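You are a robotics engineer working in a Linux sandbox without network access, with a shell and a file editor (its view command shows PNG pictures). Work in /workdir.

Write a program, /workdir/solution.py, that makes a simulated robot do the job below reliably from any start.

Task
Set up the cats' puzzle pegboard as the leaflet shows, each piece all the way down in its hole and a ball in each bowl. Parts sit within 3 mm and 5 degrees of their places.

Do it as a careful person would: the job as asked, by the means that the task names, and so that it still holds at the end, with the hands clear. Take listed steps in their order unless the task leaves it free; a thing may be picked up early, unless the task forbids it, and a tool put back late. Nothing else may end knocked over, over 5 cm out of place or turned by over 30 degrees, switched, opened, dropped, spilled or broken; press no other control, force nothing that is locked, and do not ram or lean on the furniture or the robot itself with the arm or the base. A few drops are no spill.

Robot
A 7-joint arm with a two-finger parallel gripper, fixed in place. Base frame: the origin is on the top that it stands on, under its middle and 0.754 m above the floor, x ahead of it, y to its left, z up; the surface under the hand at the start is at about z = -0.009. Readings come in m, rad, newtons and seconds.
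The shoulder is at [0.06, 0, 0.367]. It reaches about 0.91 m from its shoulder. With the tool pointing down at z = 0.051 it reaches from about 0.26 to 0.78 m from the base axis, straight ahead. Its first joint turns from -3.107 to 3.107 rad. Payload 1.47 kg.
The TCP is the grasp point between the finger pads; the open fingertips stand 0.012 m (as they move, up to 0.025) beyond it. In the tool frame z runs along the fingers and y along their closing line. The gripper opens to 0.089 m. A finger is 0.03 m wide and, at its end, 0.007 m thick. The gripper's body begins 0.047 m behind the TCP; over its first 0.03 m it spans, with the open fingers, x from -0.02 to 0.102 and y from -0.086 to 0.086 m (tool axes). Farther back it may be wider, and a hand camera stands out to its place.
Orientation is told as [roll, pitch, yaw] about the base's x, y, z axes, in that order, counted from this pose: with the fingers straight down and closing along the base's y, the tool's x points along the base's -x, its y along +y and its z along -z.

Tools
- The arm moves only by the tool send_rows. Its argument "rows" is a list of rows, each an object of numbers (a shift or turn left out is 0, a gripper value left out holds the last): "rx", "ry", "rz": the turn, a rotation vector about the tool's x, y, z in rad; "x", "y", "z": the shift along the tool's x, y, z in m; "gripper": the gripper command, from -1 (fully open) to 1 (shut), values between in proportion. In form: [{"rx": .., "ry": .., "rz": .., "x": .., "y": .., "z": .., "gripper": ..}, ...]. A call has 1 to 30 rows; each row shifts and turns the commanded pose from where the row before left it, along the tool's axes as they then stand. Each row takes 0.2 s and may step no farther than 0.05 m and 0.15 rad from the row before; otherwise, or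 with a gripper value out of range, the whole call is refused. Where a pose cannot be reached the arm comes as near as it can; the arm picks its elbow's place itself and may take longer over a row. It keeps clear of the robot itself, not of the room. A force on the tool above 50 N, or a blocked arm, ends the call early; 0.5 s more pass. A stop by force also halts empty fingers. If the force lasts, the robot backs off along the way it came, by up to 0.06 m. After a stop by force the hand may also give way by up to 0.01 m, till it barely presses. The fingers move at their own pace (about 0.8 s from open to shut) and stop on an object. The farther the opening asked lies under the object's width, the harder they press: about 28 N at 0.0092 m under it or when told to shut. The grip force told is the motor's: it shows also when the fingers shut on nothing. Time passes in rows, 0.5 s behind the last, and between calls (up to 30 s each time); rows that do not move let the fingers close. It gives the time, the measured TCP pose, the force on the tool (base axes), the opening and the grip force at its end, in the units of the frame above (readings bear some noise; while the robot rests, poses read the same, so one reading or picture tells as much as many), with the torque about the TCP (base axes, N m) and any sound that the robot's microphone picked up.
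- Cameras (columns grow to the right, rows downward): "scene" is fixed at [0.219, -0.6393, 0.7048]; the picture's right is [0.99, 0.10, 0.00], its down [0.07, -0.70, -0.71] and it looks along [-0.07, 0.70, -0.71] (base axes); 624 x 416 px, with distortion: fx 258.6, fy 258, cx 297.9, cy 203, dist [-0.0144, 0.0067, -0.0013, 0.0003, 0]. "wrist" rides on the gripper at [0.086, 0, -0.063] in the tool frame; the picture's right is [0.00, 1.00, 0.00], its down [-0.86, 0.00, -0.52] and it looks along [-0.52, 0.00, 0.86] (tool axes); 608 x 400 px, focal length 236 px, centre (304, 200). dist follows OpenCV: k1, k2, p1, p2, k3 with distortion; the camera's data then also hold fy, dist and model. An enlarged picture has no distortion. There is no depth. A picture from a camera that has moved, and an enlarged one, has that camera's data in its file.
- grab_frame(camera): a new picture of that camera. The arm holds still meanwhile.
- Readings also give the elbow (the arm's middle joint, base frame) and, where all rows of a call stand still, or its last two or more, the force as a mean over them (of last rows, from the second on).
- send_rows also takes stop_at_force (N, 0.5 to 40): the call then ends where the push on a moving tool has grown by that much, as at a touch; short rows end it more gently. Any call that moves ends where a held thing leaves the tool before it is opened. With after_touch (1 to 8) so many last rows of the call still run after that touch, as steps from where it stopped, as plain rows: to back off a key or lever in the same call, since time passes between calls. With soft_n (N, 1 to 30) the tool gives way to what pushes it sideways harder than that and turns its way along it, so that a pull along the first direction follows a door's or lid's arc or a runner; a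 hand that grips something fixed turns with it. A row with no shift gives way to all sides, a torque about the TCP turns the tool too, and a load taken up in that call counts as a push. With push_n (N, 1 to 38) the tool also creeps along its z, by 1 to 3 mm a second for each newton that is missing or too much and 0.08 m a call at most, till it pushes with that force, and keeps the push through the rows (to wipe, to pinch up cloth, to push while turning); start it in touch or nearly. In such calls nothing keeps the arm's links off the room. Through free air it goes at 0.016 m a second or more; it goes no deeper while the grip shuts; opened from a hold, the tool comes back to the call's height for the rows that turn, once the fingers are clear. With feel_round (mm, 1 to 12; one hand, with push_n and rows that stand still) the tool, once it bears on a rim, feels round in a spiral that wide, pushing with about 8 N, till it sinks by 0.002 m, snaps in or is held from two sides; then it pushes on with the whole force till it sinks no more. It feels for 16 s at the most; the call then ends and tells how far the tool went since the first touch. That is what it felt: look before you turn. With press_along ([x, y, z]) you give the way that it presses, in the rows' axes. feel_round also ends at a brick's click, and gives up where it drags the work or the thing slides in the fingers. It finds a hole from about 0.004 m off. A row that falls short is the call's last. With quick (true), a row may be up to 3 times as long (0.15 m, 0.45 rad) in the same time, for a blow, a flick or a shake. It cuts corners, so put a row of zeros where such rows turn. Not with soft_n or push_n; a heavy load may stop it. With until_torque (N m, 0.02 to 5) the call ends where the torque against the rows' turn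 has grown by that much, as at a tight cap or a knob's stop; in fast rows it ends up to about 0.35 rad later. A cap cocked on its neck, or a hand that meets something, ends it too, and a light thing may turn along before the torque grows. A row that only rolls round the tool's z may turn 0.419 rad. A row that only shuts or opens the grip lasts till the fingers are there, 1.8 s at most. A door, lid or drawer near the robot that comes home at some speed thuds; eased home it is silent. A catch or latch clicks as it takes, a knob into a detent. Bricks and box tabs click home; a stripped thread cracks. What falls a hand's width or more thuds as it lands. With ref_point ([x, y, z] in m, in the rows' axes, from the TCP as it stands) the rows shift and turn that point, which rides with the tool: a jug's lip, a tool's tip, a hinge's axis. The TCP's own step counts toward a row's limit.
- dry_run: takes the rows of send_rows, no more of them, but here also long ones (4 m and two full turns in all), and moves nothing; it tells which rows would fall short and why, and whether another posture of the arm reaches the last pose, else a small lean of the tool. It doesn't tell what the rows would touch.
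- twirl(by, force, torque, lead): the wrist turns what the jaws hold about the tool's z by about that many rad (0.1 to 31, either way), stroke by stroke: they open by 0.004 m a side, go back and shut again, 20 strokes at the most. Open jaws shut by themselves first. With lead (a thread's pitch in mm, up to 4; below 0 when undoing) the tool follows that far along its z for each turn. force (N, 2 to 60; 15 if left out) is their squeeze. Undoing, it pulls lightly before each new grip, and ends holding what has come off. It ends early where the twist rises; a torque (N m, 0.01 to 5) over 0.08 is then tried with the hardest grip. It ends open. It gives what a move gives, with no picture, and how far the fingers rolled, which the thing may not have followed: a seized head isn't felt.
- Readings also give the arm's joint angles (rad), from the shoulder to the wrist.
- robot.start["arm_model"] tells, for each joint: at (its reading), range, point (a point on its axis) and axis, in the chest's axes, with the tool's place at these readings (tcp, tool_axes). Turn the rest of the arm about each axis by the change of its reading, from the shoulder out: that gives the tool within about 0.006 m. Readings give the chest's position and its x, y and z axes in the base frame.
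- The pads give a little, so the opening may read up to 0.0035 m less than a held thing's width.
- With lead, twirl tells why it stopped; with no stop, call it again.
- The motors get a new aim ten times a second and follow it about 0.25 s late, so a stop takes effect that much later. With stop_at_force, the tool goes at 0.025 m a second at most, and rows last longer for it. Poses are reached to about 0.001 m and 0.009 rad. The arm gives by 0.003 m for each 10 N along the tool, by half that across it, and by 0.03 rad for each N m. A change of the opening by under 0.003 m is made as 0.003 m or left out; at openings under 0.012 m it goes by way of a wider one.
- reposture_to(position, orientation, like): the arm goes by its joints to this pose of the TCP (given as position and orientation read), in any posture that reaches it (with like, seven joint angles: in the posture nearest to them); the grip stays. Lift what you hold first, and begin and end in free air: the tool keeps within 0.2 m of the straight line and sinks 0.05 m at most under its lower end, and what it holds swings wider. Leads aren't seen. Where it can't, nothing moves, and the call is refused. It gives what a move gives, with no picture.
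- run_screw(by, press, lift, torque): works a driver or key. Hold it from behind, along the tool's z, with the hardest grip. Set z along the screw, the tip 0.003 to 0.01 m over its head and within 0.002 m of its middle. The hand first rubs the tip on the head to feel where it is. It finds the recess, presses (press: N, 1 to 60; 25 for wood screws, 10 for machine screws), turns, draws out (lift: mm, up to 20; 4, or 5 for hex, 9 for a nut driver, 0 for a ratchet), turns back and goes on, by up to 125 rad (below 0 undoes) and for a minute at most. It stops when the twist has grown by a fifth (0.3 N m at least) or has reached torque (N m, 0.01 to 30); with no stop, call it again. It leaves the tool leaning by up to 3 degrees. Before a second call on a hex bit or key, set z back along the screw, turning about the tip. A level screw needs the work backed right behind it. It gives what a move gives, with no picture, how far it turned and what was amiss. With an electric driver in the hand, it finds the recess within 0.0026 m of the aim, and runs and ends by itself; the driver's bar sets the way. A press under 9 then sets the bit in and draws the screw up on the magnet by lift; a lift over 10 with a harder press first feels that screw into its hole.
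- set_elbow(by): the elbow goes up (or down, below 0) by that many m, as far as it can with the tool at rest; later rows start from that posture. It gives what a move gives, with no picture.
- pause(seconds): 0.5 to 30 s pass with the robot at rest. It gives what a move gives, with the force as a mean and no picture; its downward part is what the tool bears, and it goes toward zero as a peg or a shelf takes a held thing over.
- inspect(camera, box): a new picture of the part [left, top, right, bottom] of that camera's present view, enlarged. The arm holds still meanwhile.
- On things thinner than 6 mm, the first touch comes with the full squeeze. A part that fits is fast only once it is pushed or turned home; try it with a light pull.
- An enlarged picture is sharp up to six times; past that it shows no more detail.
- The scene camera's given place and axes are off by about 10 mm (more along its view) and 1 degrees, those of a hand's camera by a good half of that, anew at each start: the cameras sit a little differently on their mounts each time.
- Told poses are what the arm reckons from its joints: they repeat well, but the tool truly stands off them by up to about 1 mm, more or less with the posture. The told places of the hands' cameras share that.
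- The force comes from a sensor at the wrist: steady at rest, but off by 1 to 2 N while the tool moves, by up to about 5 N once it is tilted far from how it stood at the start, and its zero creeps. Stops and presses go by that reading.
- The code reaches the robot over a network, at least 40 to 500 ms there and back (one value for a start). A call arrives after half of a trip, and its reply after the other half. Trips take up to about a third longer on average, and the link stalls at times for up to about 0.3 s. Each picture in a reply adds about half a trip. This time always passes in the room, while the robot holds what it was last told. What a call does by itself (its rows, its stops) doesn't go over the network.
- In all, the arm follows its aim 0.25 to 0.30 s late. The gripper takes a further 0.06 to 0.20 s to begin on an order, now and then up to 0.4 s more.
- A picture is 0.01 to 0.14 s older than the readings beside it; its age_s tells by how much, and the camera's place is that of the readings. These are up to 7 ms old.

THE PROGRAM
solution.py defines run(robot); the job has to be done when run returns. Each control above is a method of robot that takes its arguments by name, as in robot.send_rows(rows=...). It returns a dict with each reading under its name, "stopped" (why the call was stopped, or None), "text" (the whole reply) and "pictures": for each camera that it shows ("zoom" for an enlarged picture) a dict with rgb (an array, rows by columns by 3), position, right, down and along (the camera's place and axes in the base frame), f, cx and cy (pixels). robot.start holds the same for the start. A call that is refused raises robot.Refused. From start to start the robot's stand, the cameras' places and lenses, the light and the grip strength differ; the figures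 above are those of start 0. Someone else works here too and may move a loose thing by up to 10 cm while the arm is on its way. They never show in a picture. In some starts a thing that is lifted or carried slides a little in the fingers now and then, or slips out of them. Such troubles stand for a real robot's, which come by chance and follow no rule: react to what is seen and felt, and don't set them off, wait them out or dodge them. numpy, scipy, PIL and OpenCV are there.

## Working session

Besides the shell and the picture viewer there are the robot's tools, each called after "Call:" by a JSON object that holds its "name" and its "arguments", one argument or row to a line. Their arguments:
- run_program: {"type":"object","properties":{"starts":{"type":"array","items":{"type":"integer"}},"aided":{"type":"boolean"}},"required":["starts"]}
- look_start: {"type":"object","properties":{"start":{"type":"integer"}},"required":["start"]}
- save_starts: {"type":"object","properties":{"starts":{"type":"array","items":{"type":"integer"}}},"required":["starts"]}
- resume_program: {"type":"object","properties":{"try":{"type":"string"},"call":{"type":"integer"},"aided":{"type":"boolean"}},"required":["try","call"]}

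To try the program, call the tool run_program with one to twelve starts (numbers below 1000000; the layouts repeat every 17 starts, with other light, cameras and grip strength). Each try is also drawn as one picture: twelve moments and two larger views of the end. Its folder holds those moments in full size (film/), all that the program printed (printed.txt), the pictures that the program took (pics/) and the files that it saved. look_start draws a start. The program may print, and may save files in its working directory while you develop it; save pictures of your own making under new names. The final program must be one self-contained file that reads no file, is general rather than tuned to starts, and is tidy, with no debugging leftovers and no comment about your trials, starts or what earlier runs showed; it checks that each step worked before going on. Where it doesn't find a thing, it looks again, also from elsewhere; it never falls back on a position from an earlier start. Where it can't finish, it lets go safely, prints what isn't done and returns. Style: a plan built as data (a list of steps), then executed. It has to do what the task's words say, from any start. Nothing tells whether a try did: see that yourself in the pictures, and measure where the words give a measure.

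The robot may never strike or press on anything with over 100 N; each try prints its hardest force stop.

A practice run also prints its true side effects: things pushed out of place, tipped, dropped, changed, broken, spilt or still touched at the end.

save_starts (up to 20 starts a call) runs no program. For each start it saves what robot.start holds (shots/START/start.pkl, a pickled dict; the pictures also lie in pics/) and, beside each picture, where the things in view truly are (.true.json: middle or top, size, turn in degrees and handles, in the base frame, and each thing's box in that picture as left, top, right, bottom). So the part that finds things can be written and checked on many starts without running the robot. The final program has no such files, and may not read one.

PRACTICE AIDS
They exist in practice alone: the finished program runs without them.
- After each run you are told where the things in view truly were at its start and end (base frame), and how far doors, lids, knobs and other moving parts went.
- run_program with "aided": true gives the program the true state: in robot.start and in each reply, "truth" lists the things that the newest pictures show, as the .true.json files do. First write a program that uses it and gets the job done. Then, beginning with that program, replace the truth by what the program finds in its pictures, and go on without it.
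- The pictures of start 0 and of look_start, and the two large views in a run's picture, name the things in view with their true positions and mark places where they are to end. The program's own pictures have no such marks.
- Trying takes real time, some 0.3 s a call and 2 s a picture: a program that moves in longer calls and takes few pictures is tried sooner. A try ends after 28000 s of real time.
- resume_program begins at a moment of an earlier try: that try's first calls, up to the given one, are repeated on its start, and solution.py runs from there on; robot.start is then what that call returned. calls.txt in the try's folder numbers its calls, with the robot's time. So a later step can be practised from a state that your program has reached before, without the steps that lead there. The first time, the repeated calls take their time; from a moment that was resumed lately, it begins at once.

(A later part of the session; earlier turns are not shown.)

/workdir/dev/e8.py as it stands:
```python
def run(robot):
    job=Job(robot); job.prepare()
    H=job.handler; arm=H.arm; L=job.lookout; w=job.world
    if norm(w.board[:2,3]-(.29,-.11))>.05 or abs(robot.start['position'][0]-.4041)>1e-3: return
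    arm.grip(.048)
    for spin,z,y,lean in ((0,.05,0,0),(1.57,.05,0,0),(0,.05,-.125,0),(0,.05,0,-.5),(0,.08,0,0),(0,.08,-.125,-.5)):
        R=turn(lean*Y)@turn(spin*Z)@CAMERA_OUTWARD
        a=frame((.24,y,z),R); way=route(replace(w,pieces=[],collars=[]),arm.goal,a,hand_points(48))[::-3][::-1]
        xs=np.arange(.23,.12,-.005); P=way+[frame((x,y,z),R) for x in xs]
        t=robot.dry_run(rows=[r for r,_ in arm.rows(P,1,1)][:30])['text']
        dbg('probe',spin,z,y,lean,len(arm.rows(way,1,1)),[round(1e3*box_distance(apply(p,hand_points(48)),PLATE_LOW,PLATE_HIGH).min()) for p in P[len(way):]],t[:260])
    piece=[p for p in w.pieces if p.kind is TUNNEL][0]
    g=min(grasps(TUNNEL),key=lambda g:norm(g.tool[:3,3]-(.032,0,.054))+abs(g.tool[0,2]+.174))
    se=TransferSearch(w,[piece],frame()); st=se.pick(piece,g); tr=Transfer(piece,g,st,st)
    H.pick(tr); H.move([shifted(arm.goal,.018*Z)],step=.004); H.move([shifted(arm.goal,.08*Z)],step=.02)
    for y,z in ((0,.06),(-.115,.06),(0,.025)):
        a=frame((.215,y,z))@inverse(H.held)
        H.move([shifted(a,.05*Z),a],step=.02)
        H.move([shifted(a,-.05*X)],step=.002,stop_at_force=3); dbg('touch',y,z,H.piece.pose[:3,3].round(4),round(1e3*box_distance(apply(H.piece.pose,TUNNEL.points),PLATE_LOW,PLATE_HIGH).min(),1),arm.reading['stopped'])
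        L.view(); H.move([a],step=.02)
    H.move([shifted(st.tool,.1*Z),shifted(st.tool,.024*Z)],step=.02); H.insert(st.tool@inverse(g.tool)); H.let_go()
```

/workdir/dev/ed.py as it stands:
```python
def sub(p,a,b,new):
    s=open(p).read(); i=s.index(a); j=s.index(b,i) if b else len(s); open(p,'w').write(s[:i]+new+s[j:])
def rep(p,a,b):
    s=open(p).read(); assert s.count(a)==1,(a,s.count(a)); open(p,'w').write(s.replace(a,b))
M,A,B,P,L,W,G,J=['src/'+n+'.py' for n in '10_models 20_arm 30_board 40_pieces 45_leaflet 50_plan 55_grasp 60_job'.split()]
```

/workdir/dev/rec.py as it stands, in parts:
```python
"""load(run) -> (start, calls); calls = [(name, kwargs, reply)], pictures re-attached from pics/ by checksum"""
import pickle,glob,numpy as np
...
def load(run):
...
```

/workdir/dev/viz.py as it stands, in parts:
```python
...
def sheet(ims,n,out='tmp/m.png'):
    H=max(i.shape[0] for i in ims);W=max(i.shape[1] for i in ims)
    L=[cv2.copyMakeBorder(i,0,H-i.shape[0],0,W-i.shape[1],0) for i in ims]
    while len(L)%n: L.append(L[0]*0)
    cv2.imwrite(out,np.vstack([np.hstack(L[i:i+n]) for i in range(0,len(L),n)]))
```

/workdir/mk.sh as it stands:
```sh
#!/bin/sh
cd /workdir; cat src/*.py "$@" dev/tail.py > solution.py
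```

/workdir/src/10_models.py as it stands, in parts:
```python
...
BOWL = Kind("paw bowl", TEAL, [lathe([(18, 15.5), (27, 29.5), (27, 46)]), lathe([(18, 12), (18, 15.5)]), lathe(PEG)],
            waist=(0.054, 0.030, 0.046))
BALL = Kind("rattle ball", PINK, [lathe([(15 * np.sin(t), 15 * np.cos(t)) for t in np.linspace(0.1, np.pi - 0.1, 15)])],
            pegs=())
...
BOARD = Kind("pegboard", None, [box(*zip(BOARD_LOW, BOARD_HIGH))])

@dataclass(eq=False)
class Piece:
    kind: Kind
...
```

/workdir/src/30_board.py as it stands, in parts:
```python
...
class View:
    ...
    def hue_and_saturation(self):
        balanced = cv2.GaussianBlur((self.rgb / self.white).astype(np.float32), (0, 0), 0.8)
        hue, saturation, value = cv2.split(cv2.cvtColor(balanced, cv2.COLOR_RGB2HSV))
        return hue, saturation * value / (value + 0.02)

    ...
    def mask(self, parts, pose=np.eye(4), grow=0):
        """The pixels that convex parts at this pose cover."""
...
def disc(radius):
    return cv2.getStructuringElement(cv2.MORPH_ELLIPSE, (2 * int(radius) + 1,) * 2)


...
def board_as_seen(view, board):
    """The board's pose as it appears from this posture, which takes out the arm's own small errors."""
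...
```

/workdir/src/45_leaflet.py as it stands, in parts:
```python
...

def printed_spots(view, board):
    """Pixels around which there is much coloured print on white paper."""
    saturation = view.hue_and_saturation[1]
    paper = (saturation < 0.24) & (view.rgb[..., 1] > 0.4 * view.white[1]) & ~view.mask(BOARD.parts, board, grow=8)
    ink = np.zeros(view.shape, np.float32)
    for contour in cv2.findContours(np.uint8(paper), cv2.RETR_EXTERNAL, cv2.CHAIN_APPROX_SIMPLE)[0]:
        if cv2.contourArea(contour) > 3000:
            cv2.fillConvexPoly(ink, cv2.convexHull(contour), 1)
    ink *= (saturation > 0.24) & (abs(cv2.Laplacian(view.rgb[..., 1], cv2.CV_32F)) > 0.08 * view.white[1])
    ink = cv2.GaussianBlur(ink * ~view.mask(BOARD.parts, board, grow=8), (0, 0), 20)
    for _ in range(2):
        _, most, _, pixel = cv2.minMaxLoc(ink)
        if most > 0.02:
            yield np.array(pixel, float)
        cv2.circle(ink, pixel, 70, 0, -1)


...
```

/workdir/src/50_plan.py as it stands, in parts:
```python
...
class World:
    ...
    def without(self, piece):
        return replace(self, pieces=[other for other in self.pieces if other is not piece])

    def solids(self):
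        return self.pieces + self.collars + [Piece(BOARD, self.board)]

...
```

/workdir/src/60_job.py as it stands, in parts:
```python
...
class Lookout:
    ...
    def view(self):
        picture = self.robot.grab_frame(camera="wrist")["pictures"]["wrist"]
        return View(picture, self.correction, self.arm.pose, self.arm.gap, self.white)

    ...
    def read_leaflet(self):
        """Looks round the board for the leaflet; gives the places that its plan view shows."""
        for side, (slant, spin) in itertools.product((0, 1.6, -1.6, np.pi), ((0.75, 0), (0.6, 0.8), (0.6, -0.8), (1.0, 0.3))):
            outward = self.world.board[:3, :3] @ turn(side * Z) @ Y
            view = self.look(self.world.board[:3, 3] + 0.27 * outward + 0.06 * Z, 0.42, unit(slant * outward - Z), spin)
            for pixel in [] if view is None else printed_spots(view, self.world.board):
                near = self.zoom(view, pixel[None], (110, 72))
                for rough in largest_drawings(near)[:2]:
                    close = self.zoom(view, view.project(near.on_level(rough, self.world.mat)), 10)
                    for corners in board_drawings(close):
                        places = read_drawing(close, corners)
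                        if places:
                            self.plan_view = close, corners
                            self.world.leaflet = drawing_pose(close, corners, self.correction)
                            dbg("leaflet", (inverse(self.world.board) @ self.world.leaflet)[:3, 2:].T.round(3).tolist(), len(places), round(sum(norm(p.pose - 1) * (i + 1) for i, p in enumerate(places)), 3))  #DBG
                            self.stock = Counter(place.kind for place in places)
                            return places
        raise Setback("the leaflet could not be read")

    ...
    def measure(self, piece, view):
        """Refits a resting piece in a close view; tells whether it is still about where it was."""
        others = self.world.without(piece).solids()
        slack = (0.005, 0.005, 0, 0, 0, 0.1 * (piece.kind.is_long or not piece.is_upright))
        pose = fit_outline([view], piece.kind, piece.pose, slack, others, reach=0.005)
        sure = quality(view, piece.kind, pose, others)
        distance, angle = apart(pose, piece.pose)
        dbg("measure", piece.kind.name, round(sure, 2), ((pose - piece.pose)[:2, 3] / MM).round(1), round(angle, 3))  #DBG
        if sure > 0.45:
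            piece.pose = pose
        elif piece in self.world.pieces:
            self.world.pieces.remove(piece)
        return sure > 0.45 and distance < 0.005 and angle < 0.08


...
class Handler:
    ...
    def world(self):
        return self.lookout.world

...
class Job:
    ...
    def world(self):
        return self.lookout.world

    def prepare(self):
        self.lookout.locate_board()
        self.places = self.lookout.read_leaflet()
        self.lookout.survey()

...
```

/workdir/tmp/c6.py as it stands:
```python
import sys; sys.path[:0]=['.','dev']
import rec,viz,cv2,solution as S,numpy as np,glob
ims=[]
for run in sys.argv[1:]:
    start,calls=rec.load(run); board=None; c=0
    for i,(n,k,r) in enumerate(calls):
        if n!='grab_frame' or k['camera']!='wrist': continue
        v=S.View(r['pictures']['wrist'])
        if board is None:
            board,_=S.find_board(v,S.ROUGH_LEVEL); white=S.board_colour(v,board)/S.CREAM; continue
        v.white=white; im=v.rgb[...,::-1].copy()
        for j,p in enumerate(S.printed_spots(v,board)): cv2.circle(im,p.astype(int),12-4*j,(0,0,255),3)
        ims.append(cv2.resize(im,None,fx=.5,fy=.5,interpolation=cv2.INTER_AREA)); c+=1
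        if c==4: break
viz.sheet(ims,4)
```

Call:
{"name": "run_program", "arguments": {
  "starts": [0,23,40,32]
}}

```text
start 0: the program ran to its end; ended at 123 s after 83 calls; force stops 0; side effects: none; picture: runs/013_start0/film.png
truly, at the start (base frame, m): wavy rib middle [0.549, 0.052, 0.019], turned -132.0 degrees; wavy rib middle [0.176, -0.367, 0.019], turned -132.0 degrees; short cone middle [0.067, -0.189, 0.021], turned -132.0 degrees; short cone middle [0.027, -0.234, 0.021], turned -132.0 degrees; short cone middle [-0.013, -0.278, 0.021], turned -132.0 degrees; paw bowl middle [0.462, 0.059, 0.022], turned -132.0 degrees; paw bowl middle [0.479, 0.146, 0.022], turned -132.0 degrees; paw bowl middle [0.563, 0.173, 0.022], turned -132.0 degrees; arched tunnel middle [0.127, -0.323, 0.029], turned -132.0 degrees; tall cone middle [0.114, -0.231, 0.033], turned -132.0 degrees; tall cone middle [0.074, -0.275, 0.033], turned -132.0 degrees; tall cone middle [0.034, -0.32, 0.033], turned -132.0 degrees; toadstool peg middle [0.404, 0.107, 0.029], turned -132.0 degrees; rattle ball middle [0.379, 0.169, 0.016], turned -132.0 degrees; rattle ball middle [0.42, 0.216, 0.016], turned -132.0 degrees; rattle ball middle [0.461, 0.262, 0.016], turned -132.0 degrees
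truly, at the end (base frame, m): wavy rib middle [0.549, 0.052, 0.019], turned -132.0 degrees; wavy rib middle [0.176, -0.367, 0.019], turned -132.0 degrees; short cone middle [0.067, -0.189, 0.021], turned -132.0 degrees; short cone middle [0.027, -0.234, 0.021], turned -132.0 degrees; short cone middle [-0.013, -0.278, 0.021], turned -132.0 degrees; paw bowl middle [0.462, 0.059, 0.022], turned -132.0 degrees; paw bowl middle [0.479, 0.146, 0.022], turned -132.0 degrees; paw bowl middle [0.563, 0.173, 0.022], turned -132.0 degrees; arched tunnel middle [0.127, -0.323, 0.029], turned -132.0 degrees; tall cone middle [0.114, -0.231, 0.033], turned -132.0 degrees; tall cone middle [0.074, -0.275, 0.033], turned -132.0 degrees; tall cone middle [0.034, -0.32, 0.033], turned -132.0 degrees; toadstool peg middle [0.404, 0.107, 0.029], turned -132.0 degrees; rattle ball middle [0.379, 0.169, 0.016], turned -132.0 degrees; rattle ball middle [0.42, 0.216, 0.016], turned -132.0 degrees; rattle ball middle [0.461, 0.262, 0.016], turned -132.0 degrees
CRASH

start 23: the program ran to its end; ended at 57 s after 42 calls; force stops 0; side effects: none; picture: runs/013_start23/film.png
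truly, at the start (base frame, m): wavy rib middle [0.477, 0.042, 0.028], turned -123.0 degrees; wavy rib middle [0.169, -0.425, 0.028], turned -123.0 degrees; short cone middle [0.035, -0.265, 0.03], turned -123.0 degrees; short cone middle [0.002, -0.315, 0.03], turned -123.0 degrees; short cone middle [-0.031, -0.365, 0.03], turned -123.0 degrees; paw bowl middle [0.39, 0.037, 0.031], turned -123.0 degrees; paw bowl middle [0.395, 0.126, 0.031], turned -123.0 degrees; paw bowl middle [0.474, 0.164, 0.031], turned -123.0 degrees; arched tunnel middle [0.115, -0.389, 0.038], turned -123.0 degrees; tall cone middle [0.088, -0.3, 0.042], turned -123.0 degrees; tall cone middle [0.055, -0.35, 0.042], turned -123.0 degrees; tall cone middle [0.022, -0.4, 0.042], turned -123.0 degrees; toadstool peg middle [0.326, 0.076, 0.038], turned -123.0 degrees; rattle ball middle [0.292, 0.134, 0.024], turned -123.0 degrees; rattle ball middle [0.327, 0.186, 0.024], turned -123.0 degrees; rattle ball middle [0.361, 0.238, 0.024], turned -123.0 degrees
truly, at the end (base frame, m): wavy rib middle [0.477, 0.042, 0.028], turned -123.0 degrees; wavy rib middle [0.169, -0.425, 0.028], turned -123.0 degrees; short cone middle [0.035, -0.265, 0.03], turned -123.0 degrees; short cone middle [0.002, -0.315, 0.03], turned -123.0 degrees; short cone middle [-0.031, -0.365, 0.03], turned -123.0 degrees; paw bowl middle [0.39, 0.037, 0.031], turned -123.0 degrees; paw bowl middle [0.395, 0.126, 0.031], turned -123.0 degrees; paw bowl middle [0.474, 0.164, 0.031], turned -123.0 degrees; arched tunnel middle [0.115, -0.389, 0.038], turned -123.0 degrees; tall cone middle [0.088, -0.3, 0.042], turned -123.0 degrees; tall cone middle [0.055, -0.35, 0.042], turned -123.0 degrees; tall cone middle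 [0.022, -0.4, 0.042], turned -123.0 degrees; toadstool peg middle [0.326, 0.076, 0.038], turned -123.0 degrees; rattle ball middle [0.292, 0.134, 0.024], turned -123.0 degrees; rattle ball middle [0.327, 0.186, 0.024], turned -123.0 degrees; rattle ball middle [0.361, 0.238, 0.024], turned -123.0 degrees

start 40: the program ran to its end; ended at 49 s after 39 calls; force stops 0; side effects: none; picture: runs/013_start40/film.png
truly, at the start (base frame, m): wavy rib middle [0.477, 0.042, 0.028], turned -123.0 degrees; wavy rib middle [0.169, -0.425, 0.028], turned -123.0 degrees; short cone middle [0.035, -0.265, 0.03], turned -123.0 degrees; short cone middle [0.002, -0.315, 0.03], turned -123.0 degrees; short cone middle [-0.031, -0.365, 0.03], turned -123.0 degrees; paw bowl middle [0.39, 0.037, 0.031], turned -123.0 degrees; paw bowl middle [0.395, 0.126, 0.031], turned -123.0 degrees; paw bowl middle [0.474, 0.164, 0.031], turned -123.0 degrees; arched tunnel middle [0.115, -0.389, 0.038], turned -123.0 degrees; tall cone middle [0.088, -0.3, 0.042], turned -123.0 degrees; tall cone middle [0.055, -0.35, 0.042], turned -123.0 degrees; tall cone middle [0.022, -0.4, 0.042], turned -123.0 degrees; toadstool peg middle [0.326, 0.076, 0.038], turned -123.0 degrees; rattle ball middle [0.292, 0.134, 0.025], turned -123.0 degrees; rattle ball middle [0.327, 0.186, 0.025], turned -123.0 degrees; rattle ball middle [0.361, 0.238, 0.025], turned -123.0 degrees
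truly, at the end (base frame, m): wavy rib middle [0.477, 0.042, 0.028], turned -123.0 degrees; wavy rib middle [0.169, -0.425, 0.028], turned -123.0 degrees; short cone middle [0.035, -0.265, 0.03], turned -123.0 degrees; short cone middle [0.002, -0.315, 0.03], turned -123.0 degrees; short cone middle [-0.031, -0.365, 0.03], turned -123.0 degrees; paw bowl middle [0.39, 0.037, 0.031], turned -123.0 degrees; paw bowl middle [0.395, 0.126, 0.031], turned -123.0 degrees; paw bowl middle [0.474, 0.164, 0.031], turned -123.0 degrees; arched tunnel middle [0.115, -0.389, 0.038], turned -123.0 degrees; tall cone middle [0.088, -0.3, 0.042], turned -123.0 degrees; tall cone middle [0.055, -0.35, 0.042], turned -123.0 degrees; tall cone middle [0.022, -0.4, 0.042], turned -123.0 degrees; toadstool peg middle [0.326, 0.076, 0.038], turned -123.0 degrees; rattle ball middle [0.292, 0.134, 0.025], turned -123.0 degrees; rattle ball middle [0.327, 0.186, 0.025], turned -123.0 degrees; rattle ball middle [0.361, 0.238, 0.025], turned -123.0 degrees

start 32: the program ran to its end; ended at 43 s after 34 calls; force stops 0; side effects: none; picture: runs/013_start32/film.png
truly, at the start (base frame, m): wavy rib middle [0.563, -0.029, 0.023], turned -140.0 degrees; wavy rib middle [0.132, -0.386, 0.023], turned -140.0 degrees; short cone middle [0.05, -0.194, 0.025], turned -140.0 degrees; short cone middle [0.004, -0.232, 0.025], turned -140.0 degrees; short cone middle [-0.042, -0.27, 0.025], turned -140.0 degrees; paw bowl middle [0.478, -0.008, 0.026], turned -140.0 degrees; paw bowl middle [0.508, 0.075, 0.026], turned -140.0 degrees; paw bowl middle [0.595, 0.089, 0.026], turned -140.0 degrees; arched tunnel middle [0.09, -0.336, 0.033], turned -140.0 degrees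; tall cone middle [0.09, -0.242, 0.037], turned -140.0 degrees; tall cone middle [0.044, -0.281, 0.037], turned -140.0 degrees; tall cone middle [-0.002, -0.319, 0.037], turned -140.0 degrees; toadstool peg middle [0.428, 0.047, 0.033], turned -140.0 degrees; rattle ball middle [0.413, 0.113, 0.02], turned -140.0 degrees; rattle ball middle [0.461, 0.152, 0.02], turned -140.0 degrees; rattle ball middle [0.508, 0.192, 0.02], turned -140.0 degrees
truly, at the end (base frame, m): wavy rib middle [0.563, -0.029, 0.023], turned -140.0 degrees; wavy rib middle [0.132, -0.386, 0.023], turned -140.0 degrees; short cone middle [0.05, -0.194, 0.025], turned -140.0 degrees; short cone middle [0.004, -0.232, 0.025], turned -140.0 degrees; short cone middle [-0.042, -0.27, 0.025], turned -140.0 degrees; paw bowl middle [0.478, -0.008, 0.026], turned -140.0 degrees; paw bowl middle [0.508, 0.075, 0.026], turned -140.0 degrees; paw bowl middle [0.595, 0.089, 0.026], turned -140.0 degrees; arched tunnel middle [0.09, -0.336, 0.033], turned -140.0 degrees; tall cone middle [0.09, -0.242, 0.037], turned -140.0 degrees; tall cone middle [0.044, -0.281, 0.037], turned -140.0 degrees; tall cone middle [-0.002, -0.319, 0.037], turned -140.0 degrees; toadstool peg middle [0.428, 0.047, 0.033], turned -140.0 degrees; rattle ball middle [0.413, 0.113, 0.02], turned -140.0 degrees; rattle ball middle [0.461, 0.152, 0.02], turned -140.0 degrees; rattle ball middle [0.508, 0.192, 0.02], turned -140.0 degrees
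```

```bash
cd /workdir; grep -v "calibrate\|found" runs/013_start0/log.txt | cut -c1-420; for s in 23 40 32; do grep -c found runs/013_start$s/log.txt; grep calib runs/013_start$s/log.txt | tail -1; grep -v "calibrate\|found" runs/013_start$s/log.txt | cut -c1-200; done
```

```text
[55] leaflet [[0.002, -0.879, 0.476], [0.127, 0.263, 0.035]] 16 473.304
[79] leaflet [[-0.011, -0.875, 0.484], [0.124, 0.252, 0.042]] [226.25770569 216.22485918 195.35140565]
[81] probe 0 0.05 0 0 8 [43, 39, 35, 32, 30, 28, 26, 26, 24, 20, 15, 11, 7, 2, 0, -5, -5, -10, -15, -15, -15, -15, -15] would fall short: row 16, 17, 18, 19, 20, 21, 22, 23, 24, 25, 26, 27, 28, 29, 30 (row 16: the arm would meet the robot's body; short by 0.004 m and 0.0 rad; no clear posture reaches the last pose from here)
[82] probe 1.57 0.05 0 0 12 [16, 11, 6, 1, -4, -4, -8, -9, -12, -13, -15, -15, -15, -15, -16, -16, -16, -16, -16, -16, -16, -16, -16] would fall short: row 18, 19, 20, 21, 22, 23, 24, 25, 26, 27, 28, 29, 30 (row 18: the arm would meet the robot's body; short by 0.007 m and 0.0 rad; no clear posture reaches the last pose from here)
[83] probe 0 0.05 -0.125 0 8 [43, 39, 35, 32, 30, 28, 26, 26, 24, 20, 15, 11, 7, 2, 0, -5, -5, -10, -15, -15, -15, -15, -15] would fall short: row 24, 25, 26, 27, 28, 29, 30 (row 24: the arm would meet the robot's body; short by 0.004 m and 0.0 rad; no clear posture reaches the last pose from here)
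[83] CRASH Traceback (most recent call last):
  File "solution.py", line 1756, in run
    try: _run(_ROBOT)
         ~~~~^^^^^^^^
  File "solution.py", line 1712, in run
    a=frame((.24,y,z),R); way=route(replace(w,pieces=[],collars=[]),arm.goal,a,hand_points(48))[::-3][::-1]
                              ~~~~~~~~~~~~~~~~~~~~~~~~~~~~~~~~~~~~~~~~~~~~~~~~~~~~~~~~~~~~~~~~~^^^^^^
TypeError: 'NoneType' object is not subscriptable

[83] real 101 cpu 11
16
[42] calibrate [ 0.0002 -0.0039 -0.0014 -0.0005  0.0069  0.0095  0.2398 -0.1361  0.024  -2.1537] [37, 38, 34, 40, 35, 37, 34, 20] 0.14
[18] leaflet [[-0.012, -0.873, 0.488], [0.135, 0.253, 0.044]] 16 473.304
[42] leaflet [[-0.013, -0.876, 0.481], [0.125, 0.253, 0.041]] [222.40100098 210.60457525 191.14570831]
[42] real 50 cpu 7
16
[39] calibrate [ 0.0022 -0.0053  0.0002  0.0047  0.0015 -0.0029  0.2398 -0.1359  0.0249 -2.1552] [37, 37, 35, 40, 35, 38, 32, 19] 0.157
[15] leaflet [[-0.015, -0.876, 0.482], [0.133, 0.258, 0.046]] 16 473.304
[39] leaflet [[-0.013, -0.877, 0.48], [0.125, 0.253, 0.041]] [216.20303345 213.82029425 200.73799687]
[39] real 44 cpu 8
16
[34] calibrate [ 0.0003  0.      0.008  -0.0104 -0.0056  0.0106  0.2836 -0.1308  0.0197 -2.4494] [40, 35, 35, 38, 34, 37, 14, 22] 0.141
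[10] leaflet [[-0.016, -0.878, 0.478], [0.13, 0.25, 0.054]] 16 473.304
[34] leaflet [[-0.006, -0.874, 0.486], [0.124, 0.253, 0.041]] [226.29669189 219.25457827 201.97764136]
[34] real 37 cpu 6
```

```bash
cd /workdir && cat > tmp/c5.py <<'E'
import sys; sys.path[:0]=['.','dev']
import rec,viz,cv2
ims=[]
for s,c in ((0,10),(23,6)):
    start,calls=rec.load(f'runs/013_start{s}')
    P=[(i+1,n,list(r['pictures'].values())[0]['rgb']) for i,(n,k,r) in enumerate(calls) if isinstance(r,dict) and r.get('pictures')]
    for i,n,im in P[1:1+c]:
        im=cv2.resize(im[...,::-1],(365,240),interpolation=cv2.INTER_AREA); cv2.putText(im,str(i),(3,14),0,.5,(0,0,255),1); ims.append(im)
viz.sheet(ims,4)
E
python tmp/c5.py; grep calib runs/013_start0/log.txt | tail -1
```

```text
[79] calibrate [ 0.0039  0.0009 -0.0039 -0.004   0.0123  0.001   0.2876 -0.0909  0.0158 -2.2983] [40, 35, 35, 36, 35, 38, 18, 21] 0.107
```

View /workdir/tmp/m.png

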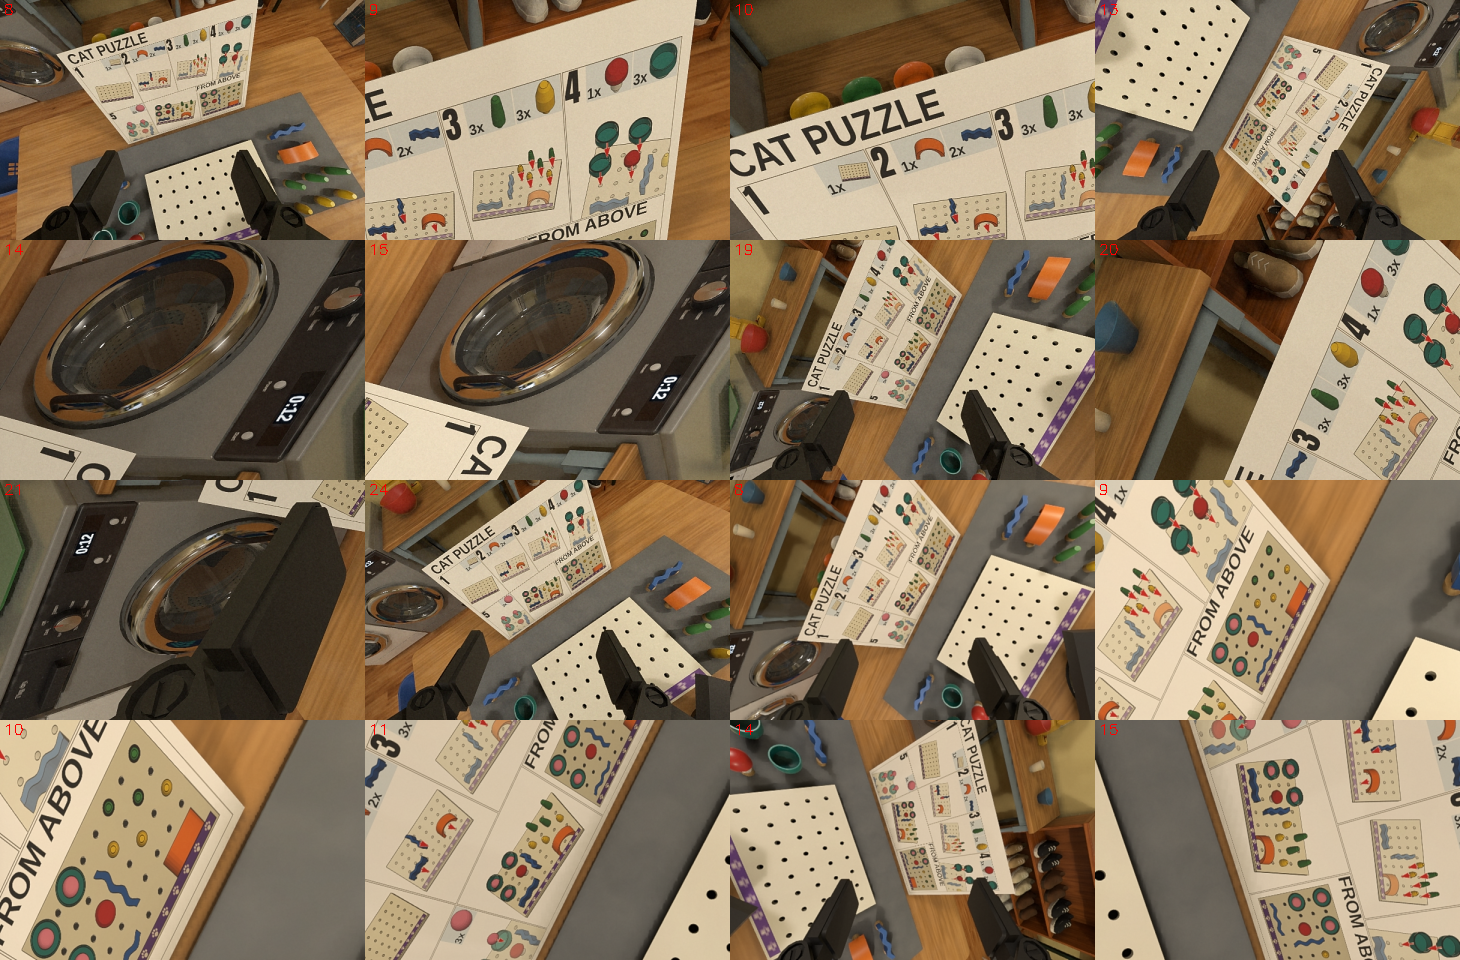

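```bash
cd /workdir && python - <<'E'
exec(open('dev/ed.py').read())
sub(L,'def printed_spots','@dataclass(eq=False)\nclass Place','''def printed_spots(view, board):
    """Pixels around which there is much colour with bright paper on all sides."""
    saturation, light = view.hue_and_saturation[1], np.minimum(view.rgb[..., 1] / view.white[1], 0.8)
    paper = np.float32(light * (saturation < 0.2) * ~view.mask(BOARD.parts, board, grow=12))
    paper = cv2.morphologyEx(np.pad(paper, 30), cv2.MORPH_CLOSE, disc(28))[30:-30, 30:-30]
    ink = cv2.GaussianBlur(paper ** 3 * (saturation > 0.2) * (light > 0.15), (0, 0), 14)
    for _ in range(3):
        _, most, _, pixel = cv2.minMaxLoc(ink)
        if most > 0.02:
            yield np.array(pixel, float)
        cv2.circle(ink, pixel, 50, 0, -1)


''')
rep(J,'self.world.mat)), 10)','self.world.mat)), 17)')
E
./mk.sh; sed -i 's/12-4\*j/14-5*j/' tmp/c6.py; python tmp/c6.py runs/013_start0 runs/013_start23 runs/013_start40 runs/012_start40 runs/012_start23
```

```text
(no output)
```

View /workdir/tmp/m.png

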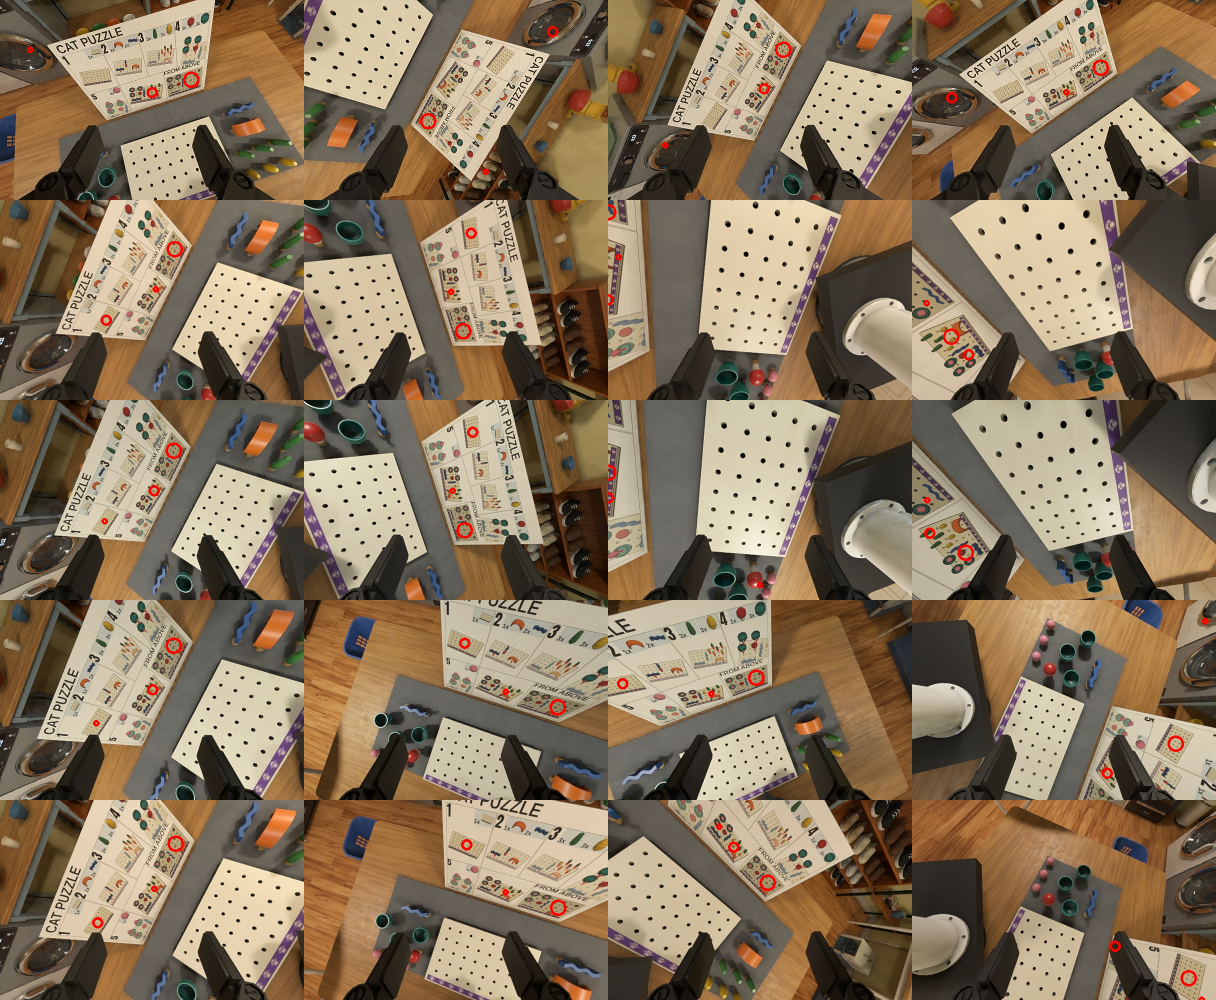

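```bash
cd /workdir && python - <<'E'
exec(open('dev/ed.py').read())
rep(J,'''        others = self.world.without(piece).solids()
        seat = board_as_seen(view, self.world.board) @ place.pose''','''        others = [other for other in self.world.without(piece).solids() if (piece.kind, other.kind) != (BALL, BOWL)]
        seat = board_as_seen(view, self.world.board) @ place.pose''')
p='dev/e8.py'
sub(p,'def run','    piece=[p','''_full=run
def run(robot):
    if abs(robot.start['position'][0]-.4041)>1e-4: return _full(robot)
    job=Job(robot); job.prepare()
    H=job.handler; arm=H.arm; L=job.lookout; w=job.world
''')
E
./mk.sh dev/e8.py
```

```text
(no output)
```

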